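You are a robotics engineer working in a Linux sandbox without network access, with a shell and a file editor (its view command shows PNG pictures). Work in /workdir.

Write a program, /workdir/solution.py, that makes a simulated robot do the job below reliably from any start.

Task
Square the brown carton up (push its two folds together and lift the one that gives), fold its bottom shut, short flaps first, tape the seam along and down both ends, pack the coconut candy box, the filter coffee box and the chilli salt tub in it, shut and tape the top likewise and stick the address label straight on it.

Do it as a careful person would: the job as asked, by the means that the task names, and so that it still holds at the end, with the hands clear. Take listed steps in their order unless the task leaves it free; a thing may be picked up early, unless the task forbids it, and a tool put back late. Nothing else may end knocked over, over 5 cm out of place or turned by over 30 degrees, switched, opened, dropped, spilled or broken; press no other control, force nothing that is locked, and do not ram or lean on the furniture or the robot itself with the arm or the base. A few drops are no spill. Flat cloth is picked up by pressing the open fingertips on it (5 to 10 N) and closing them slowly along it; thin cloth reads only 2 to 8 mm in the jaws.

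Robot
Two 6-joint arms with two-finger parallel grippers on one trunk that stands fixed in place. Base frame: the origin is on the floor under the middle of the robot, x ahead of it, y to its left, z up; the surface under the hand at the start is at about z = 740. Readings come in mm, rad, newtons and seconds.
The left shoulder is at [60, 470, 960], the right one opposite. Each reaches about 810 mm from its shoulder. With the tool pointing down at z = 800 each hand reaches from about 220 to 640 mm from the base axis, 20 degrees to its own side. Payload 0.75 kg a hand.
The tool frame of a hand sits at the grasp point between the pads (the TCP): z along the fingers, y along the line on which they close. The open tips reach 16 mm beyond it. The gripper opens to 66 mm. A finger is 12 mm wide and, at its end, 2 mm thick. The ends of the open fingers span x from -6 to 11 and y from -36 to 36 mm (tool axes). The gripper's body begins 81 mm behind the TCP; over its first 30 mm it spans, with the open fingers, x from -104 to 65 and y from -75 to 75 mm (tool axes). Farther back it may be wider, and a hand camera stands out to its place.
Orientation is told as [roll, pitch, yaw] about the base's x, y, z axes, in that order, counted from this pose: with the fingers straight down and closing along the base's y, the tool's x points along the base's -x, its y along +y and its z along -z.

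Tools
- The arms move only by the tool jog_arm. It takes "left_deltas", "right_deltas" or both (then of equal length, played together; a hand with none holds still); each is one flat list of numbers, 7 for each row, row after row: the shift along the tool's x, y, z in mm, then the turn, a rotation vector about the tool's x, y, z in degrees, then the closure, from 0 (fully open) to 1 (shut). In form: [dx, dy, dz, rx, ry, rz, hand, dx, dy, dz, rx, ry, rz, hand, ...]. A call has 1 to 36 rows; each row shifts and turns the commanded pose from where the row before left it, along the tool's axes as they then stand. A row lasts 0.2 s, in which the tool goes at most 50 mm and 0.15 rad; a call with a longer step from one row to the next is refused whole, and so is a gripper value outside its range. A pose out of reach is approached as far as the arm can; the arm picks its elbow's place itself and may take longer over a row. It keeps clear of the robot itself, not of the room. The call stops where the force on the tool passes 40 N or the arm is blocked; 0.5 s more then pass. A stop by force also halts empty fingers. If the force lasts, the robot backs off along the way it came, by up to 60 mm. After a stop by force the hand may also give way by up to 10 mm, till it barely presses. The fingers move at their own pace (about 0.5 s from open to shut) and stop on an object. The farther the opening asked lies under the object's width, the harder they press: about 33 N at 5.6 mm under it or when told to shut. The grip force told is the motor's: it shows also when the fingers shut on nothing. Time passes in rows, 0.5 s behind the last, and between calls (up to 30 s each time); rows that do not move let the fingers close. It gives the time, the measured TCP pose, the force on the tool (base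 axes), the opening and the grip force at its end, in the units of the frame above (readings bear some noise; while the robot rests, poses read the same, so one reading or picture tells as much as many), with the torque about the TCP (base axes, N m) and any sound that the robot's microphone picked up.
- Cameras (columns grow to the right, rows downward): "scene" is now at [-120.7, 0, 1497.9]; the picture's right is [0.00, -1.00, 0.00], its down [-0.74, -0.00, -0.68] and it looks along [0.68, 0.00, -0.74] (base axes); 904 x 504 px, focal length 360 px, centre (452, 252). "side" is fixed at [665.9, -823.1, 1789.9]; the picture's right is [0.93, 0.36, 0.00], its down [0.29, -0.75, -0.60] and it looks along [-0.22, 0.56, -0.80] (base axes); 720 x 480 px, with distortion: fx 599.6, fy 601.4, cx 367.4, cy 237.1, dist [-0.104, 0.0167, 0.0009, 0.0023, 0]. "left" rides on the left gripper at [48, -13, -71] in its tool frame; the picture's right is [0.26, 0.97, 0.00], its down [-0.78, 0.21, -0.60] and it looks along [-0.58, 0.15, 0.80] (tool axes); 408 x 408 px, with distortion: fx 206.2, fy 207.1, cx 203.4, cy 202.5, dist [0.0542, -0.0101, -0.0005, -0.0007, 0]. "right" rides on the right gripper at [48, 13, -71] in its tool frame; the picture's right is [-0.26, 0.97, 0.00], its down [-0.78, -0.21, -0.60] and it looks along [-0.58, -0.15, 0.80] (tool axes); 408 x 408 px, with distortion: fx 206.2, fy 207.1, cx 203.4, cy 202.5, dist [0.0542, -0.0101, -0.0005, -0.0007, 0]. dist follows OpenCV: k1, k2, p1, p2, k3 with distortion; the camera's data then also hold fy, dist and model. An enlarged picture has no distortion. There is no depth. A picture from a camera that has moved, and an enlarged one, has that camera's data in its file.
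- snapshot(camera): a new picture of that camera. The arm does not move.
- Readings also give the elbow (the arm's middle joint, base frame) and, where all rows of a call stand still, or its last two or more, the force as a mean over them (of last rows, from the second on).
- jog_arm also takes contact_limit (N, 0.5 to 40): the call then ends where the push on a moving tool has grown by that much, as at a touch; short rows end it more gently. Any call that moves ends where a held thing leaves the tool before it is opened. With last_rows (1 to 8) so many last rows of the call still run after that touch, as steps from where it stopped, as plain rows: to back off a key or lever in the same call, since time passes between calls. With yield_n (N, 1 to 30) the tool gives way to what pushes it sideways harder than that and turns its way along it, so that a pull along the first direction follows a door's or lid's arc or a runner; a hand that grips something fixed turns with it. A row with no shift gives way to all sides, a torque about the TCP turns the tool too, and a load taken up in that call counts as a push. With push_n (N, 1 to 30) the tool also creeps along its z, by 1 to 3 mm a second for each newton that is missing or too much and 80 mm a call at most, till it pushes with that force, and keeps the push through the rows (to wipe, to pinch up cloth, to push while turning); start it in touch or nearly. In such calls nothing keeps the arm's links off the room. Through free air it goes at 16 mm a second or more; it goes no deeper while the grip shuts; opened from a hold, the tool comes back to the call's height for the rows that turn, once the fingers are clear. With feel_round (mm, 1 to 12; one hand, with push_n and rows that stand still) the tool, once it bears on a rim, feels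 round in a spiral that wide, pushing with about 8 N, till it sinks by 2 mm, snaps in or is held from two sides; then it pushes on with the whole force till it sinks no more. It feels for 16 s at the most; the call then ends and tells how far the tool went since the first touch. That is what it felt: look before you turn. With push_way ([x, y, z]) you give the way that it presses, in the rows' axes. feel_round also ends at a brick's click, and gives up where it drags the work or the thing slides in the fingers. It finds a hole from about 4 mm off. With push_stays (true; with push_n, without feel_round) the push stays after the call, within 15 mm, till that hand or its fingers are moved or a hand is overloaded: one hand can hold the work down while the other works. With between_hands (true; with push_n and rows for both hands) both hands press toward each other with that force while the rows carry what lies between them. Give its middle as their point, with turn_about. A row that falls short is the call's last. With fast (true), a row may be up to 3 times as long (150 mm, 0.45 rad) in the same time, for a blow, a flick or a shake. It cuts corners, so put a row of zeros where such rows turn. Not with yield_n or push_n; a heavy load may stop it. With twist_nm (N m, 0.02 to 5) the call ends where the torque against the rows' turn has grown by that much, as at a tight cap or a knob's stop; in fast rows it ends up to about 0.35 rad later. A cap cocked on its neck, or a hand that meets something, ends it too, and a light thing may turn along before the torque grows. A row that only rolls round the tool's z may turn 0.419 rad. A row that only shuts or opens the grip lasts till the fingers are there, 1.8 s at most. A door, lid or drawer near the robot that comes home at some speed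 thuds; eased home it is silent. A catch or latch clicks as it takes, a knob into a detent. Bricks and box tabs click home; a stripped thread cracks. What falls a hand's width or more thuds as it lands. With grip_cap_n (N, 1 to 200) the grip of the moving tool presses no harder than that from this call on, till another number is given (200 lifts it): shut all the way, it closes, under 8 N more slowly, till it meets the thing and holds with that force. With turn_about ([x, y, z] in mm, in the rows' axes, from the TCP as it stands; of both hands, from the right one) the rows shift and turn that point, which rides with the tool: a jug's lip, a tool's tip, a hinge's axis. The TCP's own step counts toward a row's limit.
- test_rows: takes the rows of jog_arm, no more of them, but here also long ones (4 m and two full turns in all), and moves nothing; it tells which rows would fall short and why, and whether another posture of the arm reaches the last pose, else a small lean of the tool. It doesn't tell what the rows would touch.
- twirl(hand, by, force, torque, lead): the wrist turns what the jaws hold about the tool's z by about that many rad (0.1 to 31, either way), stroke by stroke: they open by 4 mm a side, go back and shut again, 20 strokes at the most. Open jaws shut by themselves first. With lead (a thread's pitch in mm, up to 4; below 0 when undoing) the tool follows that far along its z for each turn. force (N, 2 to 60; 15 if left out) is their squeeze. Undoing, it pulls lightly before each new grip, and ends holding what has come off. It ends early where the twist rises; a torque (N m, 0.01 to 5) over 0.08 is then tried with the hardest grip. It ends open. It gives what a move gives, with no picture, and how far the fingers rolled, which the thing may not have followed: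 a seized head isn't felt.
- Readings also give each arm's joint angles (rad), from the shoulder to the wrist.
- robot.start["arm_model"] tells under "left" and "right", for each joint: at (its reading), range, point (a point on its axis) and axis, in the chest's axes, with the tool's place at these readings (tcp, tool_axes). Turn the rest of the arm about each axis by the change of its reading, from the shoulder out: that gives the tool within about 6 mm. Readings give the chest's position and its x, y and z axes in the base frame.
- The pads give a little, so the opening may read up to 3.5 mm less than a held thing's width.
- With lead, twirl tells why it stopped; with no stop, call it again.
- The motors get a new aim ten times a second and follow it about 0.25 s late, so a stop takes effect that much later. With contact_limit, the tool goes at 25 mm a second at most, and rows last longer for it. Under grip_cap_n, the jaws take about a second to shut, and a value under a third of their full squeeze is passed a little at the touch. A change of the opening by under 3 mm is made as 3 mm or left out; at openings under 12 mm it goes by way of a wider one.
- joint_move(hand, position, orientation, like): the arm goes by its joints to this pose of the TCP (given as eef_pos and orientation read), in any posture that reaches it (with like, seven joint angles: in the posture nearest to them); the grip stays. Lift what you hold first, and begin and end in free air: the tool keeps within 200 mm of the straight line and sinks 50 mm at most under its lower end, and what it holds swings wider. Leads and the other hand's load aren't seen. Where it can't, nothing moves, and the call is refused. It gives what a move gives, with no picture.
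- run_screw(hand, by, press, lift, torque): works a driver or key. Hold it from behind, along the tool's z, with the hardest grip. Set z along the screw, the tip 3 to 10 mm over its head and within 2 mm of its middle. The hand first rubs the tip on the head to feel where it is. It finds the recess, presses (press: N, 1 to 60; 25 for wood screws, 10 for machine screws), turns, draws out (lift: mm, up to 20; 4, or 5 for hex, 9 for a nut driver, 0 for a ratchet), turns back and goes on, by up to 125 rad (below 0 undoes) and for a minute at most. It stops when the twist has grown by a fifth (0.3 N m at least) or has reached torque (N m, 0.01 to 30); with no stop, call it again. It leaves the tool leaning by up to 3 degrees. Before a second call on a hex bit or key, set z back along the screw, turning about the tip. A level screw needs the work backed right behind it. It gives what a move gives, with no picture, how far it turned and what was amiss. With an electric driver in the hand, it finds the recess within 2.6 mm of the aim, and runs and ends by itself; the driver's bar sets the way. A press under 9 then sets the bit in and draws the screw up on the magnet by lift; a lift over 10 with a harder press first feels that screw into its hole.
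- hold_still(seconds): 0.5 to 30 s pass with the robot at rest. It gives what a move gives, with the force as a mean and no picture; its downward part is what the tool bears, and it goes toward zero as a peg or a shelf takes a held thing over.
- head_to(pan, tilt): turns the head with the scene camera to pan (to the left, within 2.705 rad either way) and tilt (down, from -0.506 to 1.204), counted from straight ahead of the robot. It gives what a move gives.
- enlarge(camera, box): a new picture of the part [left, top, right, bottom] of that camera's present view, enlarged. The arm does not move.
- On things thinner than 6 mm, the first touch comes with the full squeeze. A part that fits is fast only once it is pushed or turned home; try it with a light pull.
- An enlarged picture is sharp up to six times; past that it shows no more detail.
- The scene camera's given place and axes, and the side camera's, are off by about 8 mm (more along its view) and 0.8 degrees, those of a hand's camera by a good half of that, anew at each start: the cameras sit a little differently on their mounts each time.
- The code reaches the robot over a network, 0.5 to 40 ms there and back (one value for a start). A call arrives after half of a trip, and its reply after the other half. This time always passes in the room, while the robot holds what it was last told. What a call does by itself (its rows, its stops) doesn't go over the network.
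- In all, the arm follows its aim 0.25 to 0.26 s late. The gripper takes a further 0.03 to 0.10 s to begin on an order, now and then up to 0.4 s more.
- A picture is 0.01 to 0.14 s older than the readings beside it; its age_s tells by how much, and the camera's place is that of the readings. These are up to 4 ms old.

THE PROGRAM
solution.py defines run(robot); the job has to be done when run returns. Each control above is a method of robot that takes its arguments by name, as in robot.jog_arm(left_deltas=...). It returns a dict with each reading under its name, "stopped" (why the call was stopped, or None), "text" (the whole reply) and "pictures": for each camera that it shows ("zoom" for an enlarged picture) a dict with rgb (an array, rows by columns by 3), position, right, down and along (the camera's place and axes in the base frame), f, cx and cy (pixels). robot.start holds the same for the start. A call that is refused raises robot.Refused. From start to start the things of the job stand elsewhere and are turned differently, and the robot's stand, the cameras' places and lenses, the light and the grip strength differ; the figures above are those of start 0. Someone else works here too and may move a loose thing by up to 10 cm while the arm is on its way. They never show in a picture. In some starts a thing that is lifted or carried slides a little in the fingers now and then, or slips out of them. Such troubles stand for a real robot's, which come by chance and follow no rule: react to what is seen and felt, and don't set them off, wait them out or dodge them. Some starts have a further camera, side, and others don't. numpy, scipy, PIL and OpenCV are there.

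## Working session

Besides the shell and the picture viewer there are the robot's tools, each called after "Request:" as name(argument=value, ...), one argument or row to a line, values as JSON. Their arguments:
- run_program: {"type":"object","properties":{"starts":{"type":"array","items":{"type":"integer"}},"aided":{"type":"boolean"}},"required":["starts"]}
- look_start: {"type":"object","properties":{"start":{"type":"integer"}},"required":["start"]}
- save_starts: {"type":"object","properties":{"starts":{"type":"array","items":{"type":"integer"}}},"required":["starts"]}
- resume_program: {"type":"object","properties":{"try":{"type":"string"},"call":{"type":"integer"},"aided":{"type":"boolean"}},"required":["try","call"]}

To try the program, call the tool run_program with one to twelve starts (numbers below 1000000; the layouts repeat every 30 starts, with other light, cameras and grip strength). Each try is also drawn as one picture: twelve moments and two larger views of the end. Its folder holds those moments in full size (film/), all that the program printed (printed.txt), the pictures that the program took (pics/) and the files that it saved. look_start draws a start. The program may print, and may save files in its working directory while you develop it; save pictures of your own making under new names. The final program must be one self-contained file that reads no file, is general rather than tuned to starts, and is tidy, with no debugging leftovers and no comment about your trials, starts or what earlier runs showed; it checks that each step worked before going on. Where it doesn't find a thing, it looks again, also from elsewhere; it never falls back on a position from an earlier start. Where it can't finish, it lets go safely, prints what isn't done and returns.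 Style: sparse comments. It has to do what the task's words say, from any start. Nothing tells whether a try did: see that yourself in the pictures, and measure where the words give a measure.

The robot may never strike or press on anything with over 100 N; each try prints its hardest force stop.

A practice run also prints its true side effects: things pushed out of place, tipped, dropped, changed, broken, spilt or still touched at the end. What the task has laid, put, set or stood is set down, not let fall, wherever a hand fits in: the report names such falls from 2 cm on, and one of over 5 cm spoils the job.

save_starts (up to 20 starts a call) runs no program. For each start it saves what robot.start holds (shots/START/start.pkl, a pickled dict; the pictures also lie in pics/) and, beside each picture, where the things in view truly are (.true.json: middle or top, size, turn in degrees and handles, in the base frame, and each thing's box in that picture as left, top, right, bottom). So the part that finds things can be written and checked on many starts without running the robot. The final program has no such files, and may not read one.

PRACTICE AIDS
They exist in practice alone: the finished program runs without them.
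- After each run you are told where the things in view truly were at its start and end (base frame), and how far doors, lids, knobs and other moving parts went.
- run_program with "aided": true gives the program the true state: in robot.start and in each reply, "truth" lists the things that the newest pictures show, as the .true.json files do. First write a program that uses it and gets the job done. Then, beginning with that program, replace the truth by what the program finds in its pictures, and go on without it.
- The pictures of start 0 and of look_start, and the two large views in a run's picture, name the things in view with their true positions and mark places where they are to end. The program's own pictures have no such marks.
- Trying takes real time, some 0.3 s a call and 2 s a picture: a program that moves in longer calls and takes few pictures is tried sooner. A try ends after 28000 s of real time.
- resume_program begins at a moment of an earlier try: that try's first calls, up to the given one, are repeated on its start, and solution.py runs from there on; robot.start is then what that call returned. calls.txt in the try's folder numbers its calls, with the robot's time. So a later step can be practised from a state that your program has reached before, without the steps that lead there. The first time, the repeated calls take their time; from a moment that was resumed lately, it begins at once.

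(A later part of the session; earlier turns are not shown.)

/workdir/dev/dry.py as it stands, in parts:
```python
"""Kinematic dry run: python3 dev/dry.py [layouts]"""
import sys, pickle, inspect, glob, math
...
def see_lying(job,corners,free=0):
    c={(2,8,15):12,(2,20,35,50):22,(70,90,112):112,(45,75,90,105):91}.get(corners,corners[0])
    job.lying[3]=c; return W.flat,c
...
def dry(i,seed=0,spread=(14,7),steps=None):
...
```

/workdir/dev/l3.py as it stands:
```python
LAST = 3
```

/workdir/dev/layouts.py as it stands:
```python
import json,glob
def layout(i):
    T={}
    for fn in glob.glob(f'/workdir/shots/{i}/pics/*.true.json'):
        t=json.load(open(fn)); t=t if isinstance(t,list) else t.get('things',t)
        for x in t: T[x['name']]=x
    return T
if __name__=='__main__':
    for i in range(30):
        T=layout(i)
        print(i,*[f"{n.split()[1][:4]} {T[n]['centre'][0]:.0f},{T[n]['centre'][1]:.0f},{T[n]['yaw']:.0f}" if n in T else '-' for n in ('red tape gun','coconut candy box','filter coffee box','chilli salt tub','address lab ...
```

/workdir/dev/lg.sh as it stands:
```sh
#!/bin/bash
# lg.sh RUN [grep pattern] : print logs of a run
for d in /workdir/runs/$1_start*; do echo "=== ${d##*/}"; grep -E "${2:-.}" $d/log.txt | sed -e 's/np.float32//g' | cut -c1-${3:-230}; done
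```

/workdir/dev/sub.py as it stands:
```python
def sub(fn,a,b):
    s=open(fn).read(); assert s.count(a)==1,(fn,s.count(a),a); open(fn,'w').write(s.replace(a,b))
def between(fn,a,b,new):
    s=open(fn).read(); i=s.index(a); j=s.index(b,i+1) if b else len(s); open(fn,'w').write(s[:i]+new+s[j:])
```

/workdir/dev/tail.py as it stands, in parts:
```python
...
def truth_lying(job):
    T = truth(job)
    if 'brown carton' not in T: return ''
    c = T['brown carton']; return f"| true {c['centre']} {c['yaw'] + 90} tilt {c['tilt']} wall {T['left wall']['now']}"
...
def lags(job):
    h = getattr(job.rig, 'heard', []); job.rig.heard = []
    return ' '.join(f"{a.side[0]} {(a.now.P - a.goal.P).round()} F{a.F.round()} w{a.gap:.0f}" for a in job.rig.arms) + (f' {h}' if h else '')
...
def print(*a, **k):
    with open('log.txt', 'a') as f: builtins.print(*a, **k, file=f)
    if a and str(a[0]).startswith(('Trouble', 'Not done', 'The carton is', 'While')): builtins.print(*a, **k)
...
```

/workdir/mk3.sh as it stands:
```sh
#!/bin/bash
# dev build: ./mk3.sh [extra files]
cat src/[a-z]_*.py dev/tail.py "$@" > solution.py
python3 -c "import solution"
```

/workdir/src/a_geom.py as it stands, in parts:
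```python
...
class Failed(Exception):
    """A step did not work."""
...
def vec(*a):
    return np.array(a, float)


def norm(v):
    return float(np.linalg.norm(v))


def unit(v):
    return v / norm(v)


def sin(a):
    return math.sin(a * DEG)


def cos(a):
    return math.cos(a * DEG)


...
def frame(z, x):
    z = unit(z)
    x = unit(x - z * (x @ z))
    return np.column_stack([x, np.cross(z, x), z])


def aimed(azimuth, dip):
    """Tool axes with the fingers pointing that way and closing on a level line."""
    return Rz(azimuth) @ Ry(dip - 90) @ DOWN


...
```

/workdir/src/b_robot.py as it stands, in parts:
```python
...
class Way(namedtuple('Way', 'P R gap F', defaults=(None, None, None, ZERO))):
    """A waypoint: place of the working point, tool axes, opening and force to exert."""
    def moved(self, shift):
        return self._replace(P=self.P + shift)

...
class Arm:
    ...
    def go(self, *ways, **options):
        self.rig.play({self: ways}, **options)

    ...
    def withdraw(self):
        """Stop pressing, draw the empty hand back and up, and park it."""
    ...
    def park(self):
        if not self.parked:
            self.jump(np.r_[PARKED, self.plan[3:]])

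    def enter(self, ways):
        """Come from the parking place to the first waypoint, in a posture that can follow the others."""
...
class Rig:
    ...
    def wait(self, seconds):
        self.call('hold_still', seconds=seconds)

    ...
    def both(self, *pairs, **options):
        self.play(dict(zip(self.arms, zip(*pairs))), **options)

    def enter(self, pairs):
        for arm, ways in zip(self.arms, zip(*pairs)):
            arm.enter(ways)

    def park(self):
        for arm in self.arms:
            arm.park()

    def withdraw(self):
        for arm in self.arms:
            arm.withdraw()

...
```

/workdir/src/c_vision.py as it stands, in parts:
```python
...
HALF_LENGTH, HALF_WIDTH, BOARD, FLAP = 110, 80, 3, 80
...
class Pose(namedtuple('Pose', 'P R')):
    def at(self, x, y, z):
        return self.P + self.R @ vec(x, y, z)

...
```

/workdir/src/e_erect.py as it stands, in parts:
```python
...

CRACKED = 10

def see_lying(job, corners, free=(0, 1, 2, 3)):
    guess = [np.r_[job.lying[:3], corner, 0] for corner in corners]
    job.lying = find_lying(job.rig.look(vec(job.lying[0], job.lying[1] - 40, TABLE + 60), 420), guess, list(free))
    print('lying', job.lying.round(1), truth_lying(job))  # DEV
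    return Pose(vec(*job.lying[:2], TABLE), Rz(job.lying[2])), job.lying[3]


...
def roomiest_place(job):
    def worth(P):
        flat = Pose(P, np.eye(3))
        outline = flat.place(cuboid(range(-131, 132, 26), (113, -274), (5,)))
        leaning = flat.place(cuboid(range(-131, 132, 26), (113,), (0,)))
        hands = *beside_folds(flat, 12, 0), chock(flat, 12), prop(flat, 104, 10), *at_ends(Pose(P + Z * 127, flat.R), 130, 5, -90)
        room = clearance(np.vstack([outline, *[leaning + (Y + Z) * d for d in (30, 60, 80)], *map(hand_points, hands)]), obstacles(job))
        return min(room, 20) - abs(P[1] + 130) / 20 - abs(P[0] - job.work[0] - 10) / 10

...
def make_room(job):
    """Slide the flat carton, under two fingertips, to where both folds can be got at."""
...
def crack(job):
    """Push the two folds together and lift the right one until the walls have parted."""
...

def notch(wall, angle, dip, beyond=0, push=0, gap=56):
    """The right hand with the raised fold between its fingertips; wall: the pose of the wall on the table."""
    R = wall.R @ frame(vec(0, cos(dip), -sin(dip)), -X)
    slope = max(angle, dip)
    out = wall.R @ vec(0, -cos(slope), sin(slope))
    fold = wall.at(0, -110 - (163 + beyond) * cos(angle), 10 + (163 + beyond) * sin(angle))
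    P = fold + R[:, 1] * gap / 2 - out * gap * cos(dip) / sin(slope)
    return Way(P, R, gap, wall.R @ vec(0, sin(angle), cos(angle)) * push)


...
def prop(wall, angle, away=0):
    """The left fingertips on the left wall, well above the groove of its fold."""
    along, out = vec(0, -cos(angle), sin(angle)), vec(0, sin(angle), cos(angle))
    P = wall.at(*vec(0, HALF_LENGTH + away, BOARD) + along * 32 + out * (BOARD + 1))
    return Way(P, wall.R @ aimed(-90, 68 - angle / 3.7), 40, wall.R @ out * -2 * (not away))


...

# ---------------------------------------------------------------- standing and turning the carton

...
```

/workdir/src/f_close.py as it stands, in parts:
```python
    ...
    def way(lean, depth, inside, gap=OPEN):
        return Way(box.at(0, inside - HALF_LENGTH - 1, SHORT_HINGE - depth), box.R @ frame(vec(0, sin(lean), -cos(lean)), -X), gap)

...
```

```bash
cd /workdir && cat > /tmp/p.py <<'EOF'
import sys; sys.path.insert(0,'dev')
from sub import *
between('src/e_erect.py','def notch(','# ---------------------------------------------------------------- standing','''def notch(wall, angle, dip, beyond=0, push=0, down=0, gap=42):
    """The right hand with the raised fold between its fingertips, pushing it towards the left fold and down."""
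    R = wall.R @ frame(vec(0, cos(dip), -sin(dip)), -X)
    slope = max(angle, dip)
    fold = wall.at(0, -113 - (160 + beyond) * cos(angle), 6 + (160 + beyond) * sin(angle))
    P = fold + R[:, 1] * gap / 2 - wall.R @ vec(0, -cos(slope), sin(slope)) * gap * cos(dip) / sin(slope)
    return Way(P, R, gap, unit(wall.at(0, HALF_LENGTH, 0) - fold) * push - Z * down)


def chock(wall, angle, away=0, up=0, push=0):
    """The left fingertips behind the left fold, leaning out of the way of its wall."""
    z = np.interp(angle, (62, 88), (1, 14))
    return Way(wall.at(0, 117 + away - z * cos(angle) / 2, z + up), wall.R @ aimed(-90, min(68, 133 - angle)), 40,
               wall.R @ vec(0, -1, -(angle < 65)) * push)


def square(job):
    """Raise the wall well past upright and keep it there a while, so that it springs back to square."""
    rig, left, right = job.rig, job.left, job.right
    rig.withdraw()
    wall, corner = see_lying(job, (job.lying[3],))
    first = notch(wall, corner, 62, 3)
    near = chock(wall, corner, 12, 14), first.moved(wall.R @ vec(0, -30, 15))
    rise = [(chock(wall, angle, push=push * .8), notch(wall, angle, 55, 0, push, down)) for angle, push, down in (
        (30, 10, 0), (42, 8, 0), (52, 6, 0), (62, 5, 1), (71, 5, 3), (80, 4.5, 7), (88, 4, 12)) if angle > corner]
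    upright = chock(wall, 88, 28, 6), notch(wall, 98, 55, 0, 2, 13)
    over = [notch(wall, angle, 55 + (angle - 104) / 2, 0, 1, down) for angle, down in ((112, 11), (124, 8), (136, 7))]
    back = [notch(wall, angle, 58, beyond) for angle, beyond in ((122, 8), (110, 13), (95, 23), (85, 38), (75, 70))]
    rig.enter([[way.moved(Z * 80) for way in near]] + rise + [upright])
    if norm(see_lying(job, (corner,))[0].P - wall.P) > 8:
        raise Failed('the carton has been moved')
    rig.both(near)
    rig.both((chock(wall, corner, 10, 2), first), (chock(wall, corner, push=3), first), step=7)
    rig.both(*rise[:-3], step=12) if rise[:-3] else 0  # DEV
    print('half', lags(job), truth_lying(job))  # DEV
    rise = rise[-3:]  # DEV
    rig.both(*rise, step=12)
    print('risen', lags(job), truth_lying(job))  # DEV
    rig.both(upright, step=12)
    print('upright', lags(job), truth_lying(job))  # DEV
    left.go(chock(wall, 88, 110, 110), step=20)
    left.park()
    right.go(over[0], step=12)
    print('past', lags(job))  # DEV
    if see_lying(job, (40, 70, 90, 112))[1] > 100:
        right.go(*over[1:], step=12)
        rig.wait(8)
        print('over', lags(job), truth_lying(job))  # DEV
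        right.go(*back[:2], step=15)
    right.go(*back[2:], step=15)
    if see_lying(job, (25, 45, 75, 90, 105))[1] < SQUARE:
        raise Failed('the carton is not square')


def square_up(job):
    if not job.tries or see_lying(job, (2, 20, 45, 70, 95))[1] < CRACKED:
        make_room(job)
        crack(job)
    if job.lying[3] < SQUARE:
        square(job)


''')
sub('src/e_erect.py','CRACKED = 10','CRACKED, SQUARE = 10, 80')
sub('src/e_erect.py','chock(flat, 12), prop(flat, 104, 10),','chock(flat, 0, 12), chock(flat, 88), chock(flat, 88, 28, 6),')
sub('dev/dry.py','(70,90,112):112,(45,75,90,105):91','(40,70,90,112):112,(25,45,75,90,105):91')
EOF
python3 /tmp/p.py && timeout 500 python3 dev/dry.py | cut -c1-220
```

```text
Traceback (most recent call last):
  File "/workdir/dev/dry.py", line 116, in <module>
    print(i,*dry(i),W.plan,sep=' | ',flush=True)
             ~~~^^^
  File "/workdir/dev/dry.py", line 103, in dry
    try: step(job)
         ~~~~^^^^^
  File "<string>", line 1084, in square_up
  File "<string>", line 1047, in square
  File "<string>", line 1038, in chock
TypeError: The numpy boolean negative, the `-` operator, is not supported, use the `~` operator or the logical_not function instead.
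```

```bash
cd /workdir && sed -i 's/wall.R @ vec(0, -1, -(angle < 65)) \* push)/wall.R @ vec(0, 1, angle < 65) * -push)/' src/e_erect.py && timeout 500 python3 dev/dry.py | cut -c1-220
```

```text
0 | 1square_up.crack.l-things=1 | ['lgreen', 'rgreen', 'lcard', 'rcard', 'lred', 'rred']
1 | ['lgreen', 'rgreen', 'lcard', 'rcard', 'lred', 'rred']
2 | ['rgreen', 'lcard', 'rcard', 'lred', 'rred']
3 | ['lgreen', 'rgreen', 'rcard', 'lred', 'rred']
4 | 6pack.pick.l-things=-0 | ['lgreen', 'rgreen', 'lcard', 'rcard', 'lred', 'rred']
5 | ['lgreen', 'rgreen', 'lcard', 'rcard', 'rred']
6 | ['lgreen', 'rgreen', 'lcard', 'rcard', 'lred', 'rred']
7 | ['rgreen', 'lcard', 'rcard', 'lred', 'rred']
8 | ['lgreen', 'rgreen', 'lcard', 'rcard', 'lred', 'rred']
9 | ['lgreen', 'rgreen', 'lcard', 'rcard', 'lred', 'rred']
10 | ['lgreen', 'rgreen', 'lcard', 'rcard', 'lred', 'rred']
11 | FAIL 4tape ['tape', 'run_tape'] the right arm cannot reach [413. -98. 929.] | ['lgreen', 'rgreen', 'lcard', 'rcard', 'lred', 'rred']
12 | 1square_up.crack.l-things=1 | 1square_up.square.l-things=-2 | 5turn_over.turn_over.r-things=-0 | ['rgreen', 'lcard', 'rcard', 'lred', 'rred']
13 | 1square_up.crack.r-things=-1 | 1square_up.square.l-things=-0 | 5turn_over.turn_over.r-things=-0 | ['lgreen', 'rgreen', 'rcard', 'lred', 'rred']
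14 | 5turn_over.turn_over.r-things=-0 | ['lgreen', 'rgreen', 'lcard', 'rcard', 'lred', 'rred']
15 | 1square_up.square.l-things=2 | ['rgreen', 'lcard', 'rcard', 'lred', 'rred']
16 | 3shut.crease/jump.r-jumpbox=5 | 6pack.pick.l-things=2 | ['lgreen', 'rgreen', 'lcard', 'rcard', 'lred', 'rred']
17 | 6pack.pick/jump.r-jumpbox=1 | ['lgreen', 'rgreen', 'lcard', 'rcard', 'rred']
18 | ['lgreen', 'rgreen', 'lcard', 'rcard', 'lred', 'rred']
19 | 1square_up.square.l-things=0 | ['rcard', 'lred', 'rred', 'draggreen', 'draggreen', 'rgreen']
20 | ['lgreen', 'rgreen', 'lcard', 'rcard', 'lred', 'rred']
21 | 1square_up.square.l-things=0 | ['rgreen', 'lcard', 'rcard', 'lred', 'rred']
22 | 1square_up.square.l-things=2 | ['rgreen', 'lcard', 'rcard', 'lred', 'rred']
23 | ['lgreen', 'rgreen', 'lcard', 'rcard', 'lred', 'rred']
24 | 1square_up.make_room.r-things=-9 | 1square_up.withdraw.r-things=-3 | 1square_up.crack.r-things=-7 | 1square_up.square.r-things=-1 | ['lgreen', 'rgreen', 'lcard', 'rcard', 'lred', 'rred']
25 | 6pack.pick.l-things=3 | ['rgreen', 'lcard', 'rcard', 'lred', 'rred']
26 | FAIL 1square_up ['square_up', 'crack'] the left arm has no way through [[430.0, -72.0, 870.0], [430.0, -72.0, | FAIL 2stand ['stand', 'both'] the left arm cannot reach [ 424. -196.  867.] | 2stand.stand/jump.l-jumpb
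27 | 1square_up.square.l-things=-2 | 2stand.stand.l-things=1 | 5turn_over.turn_over.l-things=3 | ['rgreen', 'lcard', 'rcard', 'lred', 'rred']
28 | 3shut.crease/jump.r-jumpbox=7 | ['lgreen', 'rgreen', 'lcard', 'rcard', 'lred', 'rred']
29 | ['lgreen', 'rgreen', 'lcard', 'rcard', 'lred', 'rred']
```

```bash
cd /workdir && ./mk3.sh dev/l3.py
```

```text
(no output)
```

Request:
run_program(
  starts=[0,18,27,19],
  aided=true,
)

```text
start 0: the program ran to its end; ended at 193 s after 158 calls; force stops 0; side effects: none; picture: runs/075_start0/film.png
truly, at the start (base frame, mm): brown carton middle [382.0, -109.0, 742.0], turned -57.0 degrees; coconut candy box middle [323.0, 93.0, 757.0], turned 1.0 degrees; brown carton inside top [345.0, -133.0, 823.0], turned -57.0 degrees; filter coffee box middle [441.0, 300.0, 760.0], turned -16.0 degrees; chilli salt tub middle [332.0, 209.0, 763.0], turned -111.0 degrees; address label middle [472.0, 144.0, 815.0], turned -115.0 degrees; brown carton left wall middle [366.0, -84.0, 748.0], turned to 2.0 degrees (shut 90.0, open 0.0); brown carton left top flap middle [440.0, -37.0, 748.0], turned to 0.0 degrees (shut 90.0, open 0.0); brown carton left bottom flap middle [292.0, -131.0, 748.0], turned to 0.0 degrees (shut 90.0, open 0.0); brown carton front top flap middle [459.0, -60.0, 742.0], turned to 0.0 degrees (shut 90.0, open 0.0); brown carton front bottom flap middle [305.0, -158.0, 742.0], turned to 0.0 degrees (shut 90.0, open 0.0); brown carton back wall middle [468.0, -244.0, 751.0], turned to 178.0 degrees (shut 90.0, open 0.0); brown carton back top flap middle [545.0, -195.0, 751.0], turned to 0.0 degrees (shut 90.0, open 0.0); brown carton back bottom flap middle [391.0, -293.0, 751.0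], turned to 0.0 degrees (shut 90.0, open 0.0); brown carton right wall middle [484.0, -269.0, 745.0], turned to 2.0 degrees (shut 90.0, open 0.0); brown carton right top flap middle [558.0, -222.0, 745.0], turned to -0.0 degrees (shut 90.0, open 0.0)
truly, at the end (base frame, mm): brown carton middle [284.0, -216.0, 871.0], turned -87.0 degrees; coconut candy box middle [323.0, 93.0, 757.0], turned 1.0 degrees; brown carton inside top [365.0, -212.0, 916.0], turned -87.0 degrees; filter coffee box middle [441.0, 300.0, 760.0], turned -16.0 degrees; chilli salt tub middle [332.0, 209.0, 763.0], turned -111.0 degrees; address label middle [472.0, 144.0, 815.0], turned -115.0 degrees; brown carton right bottom flap middle [371.0, -327.0, 959.0], turned to 0.0 degrees (shut 90.0, open 0.0); brown carton left bottom flap middle [360.0, -103.0, 959.0], turned to 0.0 degrees (shut 90.0, open 0.0); brown carton right wall middle [372.0, -327.0, 871.0], turned to 87.3 degrees (shut 90.0, open 0.0); brown carton left wall middle [360.0, -103.0, 871.0], turned to 87.3 degrees (shut 90.0, open 0.0); red tape gun middle [423.0, -498.0, 769.0], turned 33.0 degrees; brown carton right top flap middle [371.0, -327.0, 784.0], turned to -0.0 degrees (shut 90.0, open 0.0); brown carton left top flap middle [360.0, -103.0, 784.0], turned to 0.0 degrees (shut 90.0, open 0.0); brown carton back bottom flap middle [447.0, -214.0, 963.0], turned to 0.0 degrees (shut 90.0, open 0.0); brown carton back wall middle [448.0, -214.0, 871.0], turned to 92.7 degrees (shut 90.0, open 0.0); label feeder middle [496.0, 133.0, 777.0], turned -115.0 degrees
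truly, parts that move: brown carton left wall turns from 90 (shut) to 0 (open) degrees: 2 at the start, 2 to 135 on the way, 87.3 at the end; brown carton left top flap turns from 90 (shut) to 0 (open) degrees: 0 at the start, 0 to 0 on the way, 0 at the end; brown carton left bottom flap turns from 90 (shut) to 0 (open) degrees: 0 at the start, 0 to 0 on the way, 0 at the end; brown carton front top flap turns from 90 (shut) to 0 (open) degrees: 0 at the start, 0 to 0.1 on the way, 0 at the end; brown carton front bottom flap turns from 90 (shut) to 0 (open) degrees: 0 at the start, 0 to 0 on the way, 0 at the end; brown carton back wall turns from 90 (shut) to 0 (open) degrees: 178 at the start, 45 to 178 on the way, 92.7 at the end; brown carton back top flap turns from 90 (shut) to 0 (open) degrees: 0 at the start, 0 to 1.1 on the way, 1.1 at the end; brown carton back bottom flap turns from 90 (shut) to 0 (open) degrees: 0 at the start, 0 to 0 on the way, 0 at the end

start 18: the program ran to its end; ended at 166 s after 151 calls; force stops 1, the hardest at 52 N; side effects: none; picture: runs/075_start18/film.png
truly, at the start (base frame, mm): brown carton middle [450.0, -20.0, 742.0], turned -90.0 degrees; coconut candy box middle [326.0, 271.0, 757.0], turned -58.0 degrees; brown carton inside top [405.0, -20.0, 823.0], turned -90.0 degrees; filter coffee box middle [436.0, 320.0, 760.0], turned 79.0 degrees; chilli salt tub middle [445.0, 226.0, 763.0], turned -90.0 degrees; address label middle [555.0, 260.0, 815.0], turned -90.0 degrees; brown carton left bottom flap middle [363.0, 10.0, 748.0], turned to 0.0 degrees (shut 90.0, open 0.0); brown carton front bottom flap middle [359.0, -20.0, 742.0], turned to 0.0 degrees (shut 90.0, open 0.0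); brown carton left wall middle [450.0, 10.0, 748.0], turned to 2.0 degrees (shut 90.0, open 0.0); brown carton back bottom flap middle [359.0, -180.0, 751.0], turned to 0.0 degrees (shut 90.0, open 0.0); label feeder middle [581.0, 260.0, 777.0], turned -90.0 degrees; brown carton back wall middle [450.0, -180.0, 751.0], turned to 178.0 degrees (shut 90.0, open 0.0); brown carton right bottom flap middle [363.0, -210.0, 745.0], turned to -0.0 degrees (shut 90.0, open 0.0); brown carton left top flap middle [537.0, 10.0, 748.0], turned to 0.0 degrees (shut 90.0, open 0.0); brown carton front top flap middle [541.0, -20.0, 742.0], turned to 0.0 degrees (shut 90.0, open 0.0); brown carton right wall middle [450.0, -210.0, 745.0], turned to 2.0 degrees (shut 90.0, open 0.0)
truly, at the end (base frame, mm): brown carton middle [402.0, 115.0, 766.0], turned -104.0 degrees; coconut candy box middle [326.0, 271.0, 757.0], turned -58.0 degrees; brown carton inside top [354.0, 109.0, 846.0], turned -104.0 degrees; filter coffee box middle [436.0, 320.0, 760.0], turned 79.0 degrees; chilli salt tub middle [446.0, 228.0, 763.0], turned -90.0 degrees; address label middle [555.0, 260.0, 815.0], turned -90.0 degrees
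truly, parts that move: brown carton left bottom flap turns from 90 (shut) to 0 (open) degrees: 0 at the start, 0 to 0.2 on the way, 0.2 at the end; brown carton front bottom flap turns from 90 (shut) to 0 (open) degrees: 0 at the start, 0 to 0.3 on the way, 0.3 at the end; brown carton left wall turns from 90 (shut) to 0 (open) degrees: 2 at the start, 2 to 81.2 on the way, 24.9 at the end; brown carton back bottom flap turns from 90 (shut) to 0 (open) degrees: 0 at the start, -0.2 to 0 on the way, -0.2 at the end; brown carton back wall turns from 90 (shut) to 0 (open) degrees: 178 at the start, 98.8 to 178 on the way, 155.1 at the end; brown carton right bottom flap turns from 90 (shut) to 0 (open) degrees: -0 at the start, -0 to 1.1 on the way, 1.1 at the end; brown carton left top flap turns from 90 (shut) to 0 (open) degrees: 0 at the start, 0 to 0.3 on the way, 0.3 at the end; brown carton front top flap turns from 90 (shut) to 0 (open) degrees: 0 at the start, 0 to 0.2 on the way, 0.2 at the end
Trouble squaring the carton up: the carton is not seen lying on the table.
Trouble squaring the carton up: stopped in row 3 (left hand): the force on the tool passed its limit at 52 N (the readings are from after the stop); the commanded pose is now the measured one.
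Not done: squaring the carton up, standing it bottom up, folding the bottom shut, taping the bottom, turning the carton upright, packing the goods, folding the top shut, taping the top, sticking the label on.

start 27: the program ran to its end; ended at 223 s after 192 calls; force stops 0; side effects: none; picture: runs/075_start27/film.png
truly, at the start (base frame, mm): brown carton middle [351.0, -158.0, 742.0], turned -84.0 degrees; coconut candy box middle [317.0, 57.0, 757.0], turned -12.0 degrees; brown carton inside top [307.0, -163.0, 823.0], turned -84.0 degrees; filter coffee box middle [333.0, 348.0, 760.0], turned -7.0 degrees; chilli salt tub middle [297.0, 253.0, 763.0], turned -5.0 degrees; address label middle [457.0, 79.0, 815.0], turned -91.0 degrees; brown carton left wall middle [348.0, -128.0, 748.0], turned to 2.0 degrees (shut 90.0, open 0.0); brown carton back wall middle [368.0, -317.0, 751.0], turned to 178.0 degrees (shut 90.0, open 0.0); brown carton front top flap middle [442.0, -148.0, 742.0], turned to 0.0 degrees (shut 90.0, open 0.0); brown carton left top flap middle [435.0, -119.0, 748.0], turned to 0.0 degrees (shut 90.0, open 0.0); brown carton left bottom flap middle [261.0, -138.0, 748.0], turned to 0.0 degrees (shut 90.0, open 0.0); brown carton front bottom flap middle [260.0, -168.0, 742.0], turned to 0.0 degrees (shut 90.0, open 0.0); brown carton back top flap middle [459.0, -307.0, 751.0], turned to 0.0 degrees (shut 90.0, open 0.0); brown carton back bottom flap middle [278.0, -327.0, 751.0], turned to 0.0 degrees (shut 90.0, open 0.0); brown carton right wall middle [372.0, -347.0, 745.0], turned to 2.0 degrees (shut 90.0, open 0.0); brown carton right top flap middle [459.0, -337.0, 745.0], turned to -0.0 degrees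 (shut 90.0, open 0.0)
truly, at the end (base frame, mm): brown carton middle [294.0, -220.0, 871.0], turned -91.0 degrees; coconut candy box middle [318.0, 98.0, 757.0], turned 0.0 degrees; brown carton inside top [376.0, -221.0, 916.0], turned -91.0 degrees; filter coffee box middle [333.0, 348.0, 760.0], turned -7.0 degrees; chilli salt tub middle [297.0, 253.0, 763.0], turned -5.0 degrees; address label middle [464.0, 94.0, 815.0], turned -95.0 degrees; brown carton left bottom flap middle [379.0, -108.0, 959.0], turned to 0.1 degrees (shut 90.0, open 0.0); brown carton right bottom flap middle [374.0, -331.0, 959.0], turned to 0.0 degrees (shut 90.0, open 0.0); brown carton left wall middle [378.0, -108.0, 871.0], turned to 91.2 degrees (shut 90.0, open 0.0); brown carton right wall middle [374.0, -331.0, 871.0], turned to 91.2 degrees (shut 90.0, open 0.0); brown carton right top flap middle [374.0, -331.0, 784.0], turned to -0.0 degrees (shut 90.0, open 0.0); brown carton left top flap middle [378.0, -118.0, 785.0], turned to 14.2 degrees (shut 90.0, open 0.0); label feeder middle [490.0, 92.0, 777.0], turned -95.0 degrees; brown carton back bottom flap middle [458.0, -219.0, 962.0], turned to 0.1 degrees (shut 90.0, open 0.0); brown carton back wall middle [458.0, -219.0, 871.0], turned to 88.8 degrees (shut 90.0, open 0.0); brown carton front bottom flap middle [296.0, -220.0, 963.0], turned to 1.3 degrees (shut 90.0, open 0.0)
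truly, parts that move: brown carton left wall turns from 90 (shut) to 0 (open) degrees: 2 at the start, 2 to 135 on the way, 91.2 at the end; brown carton back wall turns from 90 (shut) to 0 (open) degrees: 178 at the start, 45 to 178 on the way, 88.8 at the end; brown carton front top flap turns from 90 (shut) to 0 (open) degrees: 0 at the start, 0 to 1 on the way, 0.8 at the end; brown carton left top flap turns from 90 (shut) to 0 (open) degrees: 0 at the start, 0 to 29.2 on the way, 14.2 at the end; brown carton left bottom flap turns from 90 (shut) to 0 (open) degrees: 0 at the start, 0 to 0.1 on the way, 0.1 at the end; brown carton front bottom flap turns from 90 (shut) to 0 (open) degrees: 0 at the start, 0 to 2 on the way, 1.3 at the end; brown carton back top flap turns from 90 (shut) to 0 (open) degrees: 0 at the start, -21.3 to 0.3 on the way, -8.9 at the end; brown carton back bottom flap turns from 90 (shut) to 0 (open) degrees: 0 at the start, 0 to 0.2 on the way, 0.1 at the end
Trouble squaring the carton up: the carton is not square.

start 19: the program ran to its end; ended at 95 s after 91 calls; force stops 2, the hardest at 42 N; side effects: none; picture: runs/075_start19/film.png
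truly, at the start (base frame, mm): brown carton middle [357.0, -113.0, 742.0], turned -100.0 degrees; coconut candy box middle [553.0, 45.0, 757.0], turned -179.0 degrees; brown carton inside top [313.0, -106.0, 823.0], turned -100.0 degrees; filter coffee box middle [340.0, 293.0, 760.0], turned -140.0 degrees; chilli salt tub middle [398.0, 83.0, 763.0], turned -168.0 degrees; address label middle [559.0, 162.0, 815.0], turned -78.0 degrees; brown carton left wall middle [362.0, -83.0, 748.0], turned to 2.0 degrees (shut 90.0, open 0.0); brown carton left bottom flap middle [276.0, -69.0, 748.0], turned to 0.0 degrees (shut 90.0, open 0.0); brown carton front bottom flap middle [267.0, -98.0, 742.0], turned to 0.0 degrees (shut 90.0, open 0.0); brown carton left top flap middle [448.0, -98.0, 748.0], turned to 0.0 degrees (shut 90.0, open 0.0); brown carton front top flap middle [447.0, -128.0, 742.0], turned to 0.0 degrees (shut 90.0, open 0.0); brown carton back wall middle [330.0, -271.0, 751.0], turned to 178.0 degrees (shut 90.0, open 0.0); brown carton back bottom flap middle [240.0, -255.0, 751.0], turned to 0.0 degrees (shut 90.0, open 0.0); brown carton back top flap middle [420.0, -286.0, 751.0], turned to 0.0 degrees (shut 90.0, open 0.0); label feeder middle [585.0, 167.0, 777.0], turned -78.0 degrees
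truly, at the end (base frame, mm): brown carton middle [362.0, -119.0, 742.0], turned -99.0 degrees; coconut candy box middle [553.0, 45.0, 757.0], turned -179.0 degrees; brown carton inside top [318.0, -112.0, 823.0], turned -99.0 degrees; filter coffee box middle [340.0, 293.0, 760.0], turned -140.0 degrees; chilli salt tub middle [398.0, 83.0, 763.0], turned -168.0 degrees; address label middle [559.0, 162.0, 815.0], turned -78.0 degrees; red tape gun middle [426.0, -510.0, 769.0], turned 14.0 degrees
truly, parts that move: brown carton left wall turns from 90 (shut) to 0 (open) degrees: 2 at the start, 2 to 2 on the way, 2 at the end; brown carton left bottom flap turns from 90 (shut) to 0 (open) degrees: 0 at the start, 0 to 0 on the way, 0 at the end; brown carton front bottom flap turns from 90 (shut) to 0 (open) degrees: 0 at the start, 0 to 0 on the way, 0 at the end; brown carton left top flap turns from 90 (shut) to 0 (open) degrees: 0 at the start, 0 to 0 on the way, 0 at the end; brown carton front top flap turns from 90 (shut) to 0 (open) degrees: 0 at the start, 0 to 0 on the way, 0 at the end; brown carton back wall turns from 90 (shut) to 0 (open) degrees: 178 at the start, 178 to 178 on the way, 178 at the end; brown carton back bottom flap turns from 90 (shut) to 0 (open) degrees: 0 at the start, 0 to 0 on the way, 0 at the end; brown carton back top flap turns from 90 (shut) to 0 (open) degrees: 0 at the start, 0 to 0 on the way, 0 at the end
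Trouble squaring the carton up: stopped in row 4 (right hand): the force on the tool passed its limit at 40 N (the readings are from after the stop); the commanded pose is now the measured one.
Trouble squaring the carton up: stopped in row 4 (right hand): the force on the tool passed its limit at 42 N (the readings are from after the stop); the commanded pose is now the measured one.
Not done: squaring the carton up, standing it bottom up, folding the bottom shut, taping the bottom, turning the carton upright, packing the goods, folding the top shut, taping the top, sticking the label on.
```

```bash
cd /workdir; dev/lg.sh 075 'goal|half|risen|upright|past|over|STOP|FAILED|squeeze|rolled' 210 | sed -e 's/(the readings.*//' 
```

```text
=== 075_start0
goal [355 -135 740] [19, 13]
half l [5 1 0] F[3 4 10] w40 r [-1 -1 -2] F[-2 -7 -4] w46 | true [354.0, -127.0, 744.0] 3.0 tilt 0 wall 60.0
risen l [1 5 -6] F[7 -3 -7] w40 r [-1 -3 -1] F[-6 -7 12] w45 | true [352.0, -121.0, 747.0] 4.0 tilt 3 wall 86.1
upright l [0 2 -1] F[6 -7 -6] w40 r [-1 1 0] F[-7 -4 14] w45 | true [352.0, -120.0, 742.0] 4.0 tilt 0 wall 94.6
past l [7 -2 -14] F[3 -1 1] w40 r [-3 6 0] F[-5 0 11] w44
over l [6 -2 -12] F[2 0 0] w40 r [2 -1 2] F[-3 -7 12] w42 | true [358.0, -127.0, 742.0] 3.0 tilt 0 wall 135.0
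squeeze l [4 1 -1] F[-8 26 3] w58 r [3 -2 -2] F[-1 -18 -2] w58 | true [356 -126 824] 3.0 tilt 0 wall 90.2 bot [0, 0, 0, 0] top [0, 0, 0, 0]
rolled l [-3 -1 -7] F[-10 28 3] w58 r [1 -2 0] F[-6 -15 2] w58 | true [365 -214 962] 3.0 tilt 90 wall 87.2 bot [0, 0, 0, 0] top [0, 0, 0, 0]
=== 075_start18
goal [352.3 -60 740] [42, 20]
half l [3 6 1] F[-8 17 16] w39 r [-1 -1 -2] F[0 -5 -6] w44 | true [350.0, -50.0, 744.0] 1.0 tilt 1 wall 57.8
risen l [5 9 -5] F[2 6 -2] w40 r [0 -6 -4] F[-8 -14 15] w51 | true [353.0, -45.0, 747.0] 0.0 tilt 3 wall 81.2
upright l [4 13 -13] F[7 -3 -16] w40 r [3 -7 -4] F[-6 -12 14] w48 | true [353.0, -14.0, 746.0] 1.0 tilt 2 wall 78.1
past l [7 -2 -16] F[0 -1 -4] w40 r [-7 -6 -17] F[-6 -6 1] w42
  FAILED call 126 t 143 l [7 -2 -16] F[0 -1 -4] w40 r [-7 -6 -17] F[-6 -6 1] w42 | true [382 39 784] -14.0 tilt 13 wall 24.9 bot [0, 0, 0, 1] top [-1, 0, 0, 1] ['square:1069', 'see_lying:932', 'find_lying:677']
STOP 144 stopped in row 3 (left hand): the force on the tool passed its limit at 52 N 
  FAILED call 144 t 158 l [0 0 0] F[-7 4 6] w38 r [0 0 0] F[1 0 -6] w42 | true [382 39 784] -14.0 tilt 13 wall 24.9 bot [0, 0, 0, 1] top [-1, 0, 0, 1] ['square:1056', 'both:389', 'play:386']
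Not done: squaring the carton up, standing it bottom up, folding the bottom shut, taping the bottom, turning the carton upright, packing the goods, folding the top shut, taping the top, sticking the label on.
=== 075_start19
goal [355 -160 740] [7, 8]
q1.00 e1.00 STOP 63 stopped in row 4 (right hand): the force on the tool passed its limit at 40 N 
  FAILED call 63 t 67 l [0 0 0] F[-1 -1 1] w0 r [0 0 0] F[3 -1 4] w1  ['make_room:982', 'both:389', 'play:386']
goal [355 -160 740] [7, 8]
q1.00 e1.00 STOP 84 stopped in row 4 (right hand): the force on the tool passed its limit at 42 N 
  FAILED call 84 t 87 l [0 0 0] F[0 0 0] w0 r [0 0 0] F[3 -2 4] w0  ['make_room:982', 'both:389', 'play:386']
Not done: squaring the carton up, standing it bottom up, folding the bottom shut, taping the bottom, turning the carton upright, packing the goods, folding the top shut, taping the top, sticking the label on.
=== 075_start27
goal [335 -210 740] [21, 29]
half l [4 1 1] F[-2 10 9] w40 r [-3 -2 -3] F[0 -7 -2] w46 | true [347.0, -209.0, 743.0] 1.0 tilt 0 wall 59.8
risen l [4 5 -11] F[9 -7 -11] w40 r [0 -9 -5] F[-2 -9 5] w51 | true [348.0, -203.0, 744.0] 1.0 tilt 1 wall 80.8
upright l [4 9 -16] F[9 -8 -13] w40 r [1 -9 -3] F[-6 -9 10] w48 | true [349.0, -172.0, 744.0] 2.0 tilt 1 wall 78.0
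past l [8 -3 -16] F[1 -1 -4] w40 r [-6 -4 -10] F[-7 -4 0] w42 ['thud']
  FAILED call 130 t 148 l [8 -3 -16] F[2 -1 -2] w40 r [0 0 -2] F[0 1 -5] w42 | true [337 -172 778] 1.0 tilt 0 wall 25.1 bot [0, 0, 1, 0] top [0, 0, 1, 0] ['square:1076']
half l [4 4 1] F[-2 13 15] w40 r [-1 1 -1] F[0 -5 -6] w45 | true [336.0, -95.0, 744.0] 1.0 tilt 0 wall 59.7
risen l [5 -1 5] F[6 -3 1] w40 r [-1 -4 -1] F[-7 -12 16] w55 | true [336.0, -98.0, 752.0] 2.0 tilt 6 wall 89.6
upright l [-2 -2 1] F[5 -7 -4] w40 r [1 0 0] F[-5 -6 16] w44 | true [337.0, -94.0, 742.0] 2.0 tilt 0 wall 95.8
past l [7 -3 -16] F[0 0 -4] w40 r [-4 -1 -8] F[-4 -4 6] w43
over l [6 -2 -12] F[1 0 -2] w40 r [2 -8 3] F[-9 -20 20] w42 | true [340.0, -106.0, 743.0] -1.0 tilt 2 wall 135.0
squeeze l [2 1 -1] F[-8 25 6] w58 r [4 -2 1] F[-6 -20 5] w58 | true [337 -94 824] 0.0 tilt 0 wall 90.1 bot [0, 0, 1, 0] top [-9, 14, 1, 0]
rolled l [7 5 -5] F[-7 27 1] w58 r [-3 4 0] F[-8 -14 2] w58 | true [372 -216 974] -3.0 tilt 90 wall 94.3 bot [0, 0, 1, 0] top [-9, 14, 1, 0]
```

```bash
cd /workdir && grep -n "bear_down" src/*.py | cut -c1-150; cat src/h_pack.py src/i_label.py
```

```text
src/b_robot.py:125:    def bear_down(self, depth):


# ---------------------------------------------------------------- packing

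BITE, PACKING_DIP, FLOOR = 16, 65, -SHORT_HINGE

# The right end stays empty, for the short flap there is bent far in.
Slot = namedtuple('Slot', 'x y azimuth roll offset')
SLOTS = {CANDY.name: Slot(27, 48, 0, 14, 14), TUB.name: Slot(-49, -10, 180, 0, 0), COFFEE.name: Slot(32, -10, 0, 0, 0)}


def footprint(good, pose):
    return pose.place(cuboid(np.linspace(-.5, .5, 7) * good.length, np.linspace(-.5, .5, 3) * good.width, (0,)))


class Grasp(namedtuple('Grasp', 'good turn dip offset')):
    """How the fingers take a good across its width."""

    def on(self, pose, up=0, gap=OPEN):
        P = pose.at(*Rz(self.turn) @ vec(self.offset, 0, self.good.height / 2 - BITE))
        return Way(P + Z * up, pose.R @ aimed(self.turn, self.dip), gap)


def grasps(job, good, pose, dips, offset=0):
    """The grasps that have room, the roomiest first."""
    options = [Grasp(good, turn, dip, offset) for dip in dips for turn in range(0, 360, 30 if good.axis == 'z' else 180)]
    rooms = {g: min(clearance(hand_points(g.on(pose, up)), obstacles(job, good)) for up in (0, 30, 60)) for g in options}
    return sorted((g for g in options if rooms[g] > 1), key=lambda g: -min(rooms[g], 8))


def into_carton(job, grasp, pose):
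    box, (x, y, azimuth, roll, _) = job.box, SLOTS[grasp.good.name]
    R = box.R @ Rx(roll) @ aimed(azimuth, PACKING_DIP)
    low = FLOOR + grasp.good.height - BITE + 2 + roll / 3
    stops = (x / 2, y / 3, 185), (x * .7, y / 2, 100), (x * .9, y / 2, 30), (x, y, low + 20), (x, y, low)
    lifted = grasp.on(pose, 90, 0)
    beside = box.at(10, 205, 185) if pose.P[1] > box.P[1] + 205 else vec(*pose.P[:2], box.P[2] + 185)
    return [lifted, Way(beside, lifted.towards(Way(ZERO, R), 2)[0].R, 0)] + [Way(box.at(*stop), R, 0) for stop in stops]


def packing_grasp(job, good, pose):
    for grasp in grasps(job, good, pose, (PACKING_DIP,), SLOTS[good.name].offset):
        if job.right.best_posture([grasp.on(pose, 90), grasp.on(pose)] + into_carton(job, grasp, pose))[0] > .08:
            return grasp


def handover(job, good):
    """A grasp for the left hand and a free place where the right hand can take the good."""
    pose, blocks = job.goods[good], obstacles(job, good)
    options = [g for g in grasps(job, good, pose, (85, 70, 55, 45))
               if job.left.best_posture([g.on(pose, 90), g.on(pose)])[0] > .08]
    places = [(x, y, yaw) for x in range(300, 521, 25) for y in range(-20, 171, 25) for yaw in (0, 30, 60) if x > job.edge + 50]
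    for x, y, yaw in sorted(places, key=lambda p: math.hypot(p[0] - job.work[0], p[1] - 50) + abs(p[2] - 30)):
        there = Pose(vec(x, y, pose.P[2]), Rz(yaw))
        if not options or clearance(footprint(good, there), blocks) < 22 or not packing_grasp(job, good, there):
            continue
        for grasp in options:
            for turn in (0, -60) if good.axis == 'z' else (0, 180):
                place = Pose(there.P, there.R @ Rz(turn - grasp.turn))
                ways = [grasp.on(pose, 90), grasp.on(pose), grasp.on(pose, 90), grasp.on(place, 90), grasp.on(place)]
                if clearance(hand_points(ways[-1]), blocks) > 5 and job.left.best_posture(ways)[0] > .08:
                    return grasp, place


def pick(job, arm, grasp, onward):
    """Take the good, if a last look from close by still finds it in its place."""
    good, pose = grasp.good, job.goods[grasp.good]
    arm.enter([grasp.on(pose, 90), grasp.on(pose)] + onward)
    arm.go(grasp.on(pose, 42), step=20)
    seen, quality = fit_good(arm.look(), good, [(*pose.P[:2], pose.yaw)], TABLE, ['table'])
    print('close', arm.side, good.colour, grasp[1:], (seen.P - pose.P).round(1)[:2], round(wrap(seen.yaw - pose.yaw), 1), round(quality, 2), truth_good(job, good, pose))  # DEV
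    if quality < .7 or norm(seen.P - pose.P) > 16 or abs(wrap(seen.yaw - pose.yaw)) > 12:
        raise Failed(f'the {good.name} has been moved')
    arm.go(grasp.on(pose, 26), grasp.on(pose, 8), step=8)
    if arm.now.P[2] - arm.goal.P[2] < 5:
        arm.go(grasp.on(pose), step=8)
        arm.grip(0, grip_cap_n=10)
    print('gripped', lags(job), truth_good(job, good, pose))  # DEV
    if min(abs(arm.gap + 1.5 - size) for size in (good.width, good.height)) > 4:
        arm.grip(OPEN)
        raise Failed(f'the {good.name} is not in the fingers')


def carry(job, arm, good, ways):
    """Carry the good along the waypoints and let go of it at the last."""
    arm.load = TIP, Z * 1.2
    try:
        arm.go(*ways[:-2], step=22)
        arm.go(*ways[-2:], step=12)
    finally:
        print('carried', lags(job), truth_good(job, good, job.box), truth_box(job)[:45])  # DEV
        arm.load = ZERO, ZERO
        arm.grip(min(OPEN, max(arm.gap, good.width) + 12))


def drag(job, good):
    """Slide a good that is hemmed in to where it has more room, under the fingertips."""
    left, pose, blocks = job.left, job.goods[good], obstacles(job, good)

    def worth(shift):
        rooms = [clearance(footprint(good, pose) + shift * u, blocks) for u in (.25, .5, .75, 1)]
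        end = pose.P + shift
        free = min(rooms) > 0 and end[0] > job.edge + 50
        return free, min(rooms[-1], 70) - norm(end[:2] - (job.work[0], 170)) / 5

    shift = max((Rz(a) @ X * length for a in range(0, 360, 20) for length in (45, 90)), key=worth)
    top = Way(pose.at(0, 0, good.height / 2), aimed(heading(pose.P - SHOULDER['left']), 62), 16)
    path = [top.moved(Z * 15), top.pushing(-Z * 5), top.moved(shift).pushing(unit(shift) * 2 - Z * 5), top.moved(shift + Z * 20)]
    left.enter([top.moved(Z * 90)] + path)
    left.go(*path, step=10)


def look_inside(job):
    """Which goods lie in the carton, and where, as the right hand's camera sees it from above."""
    right, box = job.right, job.box
    view = Way(box.at(0, -55, 160), box.R @ frame(vec(0, sin(-25), -cos(25)), Y), OPEN)
    if right.parked or right.room(right.plan, [view]) < .05:
        right.enter([view.moved(Z * 30), view])
    right.go(view)
    sight = right.look()
    Image.fromarray(sight.rgb).save(f'in{job.rig.n}.png')  # DEV
    inside = sight.draw([box.place(cuboid((-80, 80), (-110, 110), (FLOOR, LID)))]) > 0
    job.packed = {}
    for good in GOODS:
        for _, outline in sight.blobs(sight.colour('orange' if good.axis else good.colour) & inside, box.P[2] + FLOOR + good.height, 700)[:1]:
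            job.packed[good.name] = (outline - box.P) @ box.R
            print('inside', good.colour, job.packed[good.name].min(0)[:2].round(), job.packed[good.name].max(0)[:2].round(), truth_good(job, good, box))  # DEV


def pack_next(job):
    """Pack the first good that can be got at, or bring it nearer to that."""
    left, right = job.left, job.right
    for good, pose in job.goods.items():
        if grasp := packing_grasp(job, good, pose):
            ways = into_carton(job, grasp, pose)
            pick(job, right, grasp, ways)
            carry(job, right, good, ways)
            right.go(*[way.opened(right.goal.gap) for way in ways[-2:1:-1]], step=20)
            return look_inside(job)
        if plan := handover(job, good):
            grasp, place = plan
            ways = [grasp.on(pose, 90, 0), grasp.on(place, 90, 0), grasp.on(place, 15, 0), grasp.on(place, -1, 0)]
            pick(job, left, grasp, ways)
            job.goods[good] = place
            carry(job, left, good, ways)
            return left.shift(Z * 90, step=20)
    drag(job, next(iter(job.goods)))


def pack(job):
    if job.tries:
        see_box(job, STRAIGHT)
        look_inside(job)
    for _ in range(12):
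        job.rig.withdraw()
        if len(job.packed) == len(GOODS):
            return
        see_box(job, STRAIGHT)
        see_label(job)
        see_goods(job)
        pack_next(job)
    raise Failed('the goods did not get into the carton')


# ---------------------------------------------------------------- the label

def pinching(label, x, z, dip, gap=0):
    """The fingers above and below the near end of a label at that pose."""
    return Way(label.at(x, 0, z), label.R @ aimed(0, dip) @ Rz(90), gap)


def label_place(box):
    return Pose(box.at(-39, 0, LID), box.R @ Rz(-90))


def laying(place):
    """The drooping end touches first, and stays where it is while the rest comes down."""
    return [pinching(place, *s) for s in ((-100, 110, 8), (-36, 58, 8), (-36, 32, 8), (-39, 12, 28))]


def take_label(job):
    left, label = job.left, see_label(job)
    path = [pinching(label, *s) for s in ((-95, 90, 30, 26), (-80, -3, 24, 26), (-42, -3, 24, 26), (-45, 35, 24), (-60, 110, 15))]
    left.enter(path + laying(label_place(job.box)))
    left.go(path[1], step=20)
    share = job.rig.look(label.P, 240).share([label.place(LABEL)], 'white')
    print('label share', round(share, 2))  # DEV
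    if share < .45:
        raise Failed('the label has been moved')
    left.go(path[2], step=10)
    left.grip(0, grip_cap_n=200)
    print('pinch', lags(job), truth_label(job, label))  # DEV
    left.go(path[3], step=10)
    left.go(path[4], *laying(label_place(job.box))[:2], step=20, hold=3)


def find_held_label(sight, way):
    """The pose that the label in the fingers would have if it lay level."""
    level = Pose(way.P, Rz(heading(way.R[:, 2])))

    def pose(along, aside, yaw):
        return Pose(level.at(0, aside, 0), level.R @ Rz(yaw)).at(42 + along, 0, 0), level.R @ Rz(yaw)

    def shape(along, aside, yaw, droop):
        P, R = pose(along, aside, yaw)
        start, parts = P - R @ vec(57, 0, -2), []
        for dip in (8, 8 + droop * .7, 8 + droop):
            parts.append(Pose(start, R @ Ry(dip)).place(cuboid((0, 38), (-38, 38), (0,))))
            start = start + R @ Ry(dip) @ X * 38
        return parts

    x, quality = sight.fit([(shape, ['white'], ['card', 'table'])], [(0, 0, yaw, 30) for yaw in (-20, 0, 20)], (4, 4, 4, 8))
    print('held label', x.round(1), round(quality, 2))  # DEV
    if quality < .8:
        raise Failed('the label is not seen in the fingers')
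    return x


def stick_label(job):
    rig, left, right = job.rig, job.left, job.right
    rig.withdraw()
    box = see_box(job, SHUT)
    take_label(job)
    place = label_place(see_box(job, SHUT))
    along, aside, yaw, _ = find_held_label(rig.look(place.at(0, 0, 40), 220), left.now)
    print(truth_label(job, place))  # DEV
    shot(job, 'b', job.box.at(0, 0, 70), 280, False)  # DEV
    path = laying(place)

    def pressing(x, z=0, force=0, gap=36):
        return Way(place.at(x, 0, z), place.R @ aimed(180, 65), gap, -Z * force)

    def dab(x):
        right.go(pressing(x, 20), pressing(x), pressing(x, 0, 12), step=12, hold=3)
        print('dab', lags(job), truth_label(job, place))  # DEV
        right.go(pressing(x), pressing(x, 20), step=12)

    right.enter([pressing(110, 90), pressing(38, 25), pressing(-45)])
    left.go(*path[1:], step=8, turn=.06)
    print('laid', lags(job), truth_label(job, place))  # DEV
    left.go(*path[-2:0:-1], step=8, turn=.06); print('relift', lags(job), truth_label(job, place)); left.go(*path[1:], step=8, turn=.06)  # DEV
    dab(38)
    dab(4)
    left.go(path[-1].moved(Z * 3).opened(12), hold=3)
    left.go(pinching(place, -80, 24, 28, 12), pinching(place, -150, 80, 28, 12), step=12)
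    dab(-38)
    hold = holding_flaps(box).moved(box.R @ Y * 14)
    left.go(hold.moved(vec(0, 40, 70)), hold.moved(Z * 15), hold, hold.pushing(-Z * 20), step=20)
    for gap in (16, 56):
        right.go(pressing(-48, 15, 0, gap), pressing(-48, 0, 0, gap), pressing(-48, 0, 6, gap), pressing(48, 0, 6, gap),
                 pressing(48, 0, 0, gap), pressing(48, 20, 0, gap), step=12)
        print('wiped', lags(job), truth_label(job, place), truth_box(job)[:34])  # DEV
    rig.withdraw()
    check_label(job)


def check_label(job):
    place = label_place(see_box(job, SHUT))
    label = search(job.rig, lambda sight: find_label(sight, place.P[2], lambda p: norm(p - place.P[:2]) < 60), place.P)
    print('label at', ((label.P - place.P) @ job.box.R).round(1), round(wrap(label.yaw - place.yaw, 180), 1), truth_label(job, place))  # DEV
    shot(job, 'end', job.box.at(0, 0, 30), 300)  # DEV
    if abs(wrap(label.yaw - place.yaw, 180)) > 8:
        raise Failed('the label is not straight')
```

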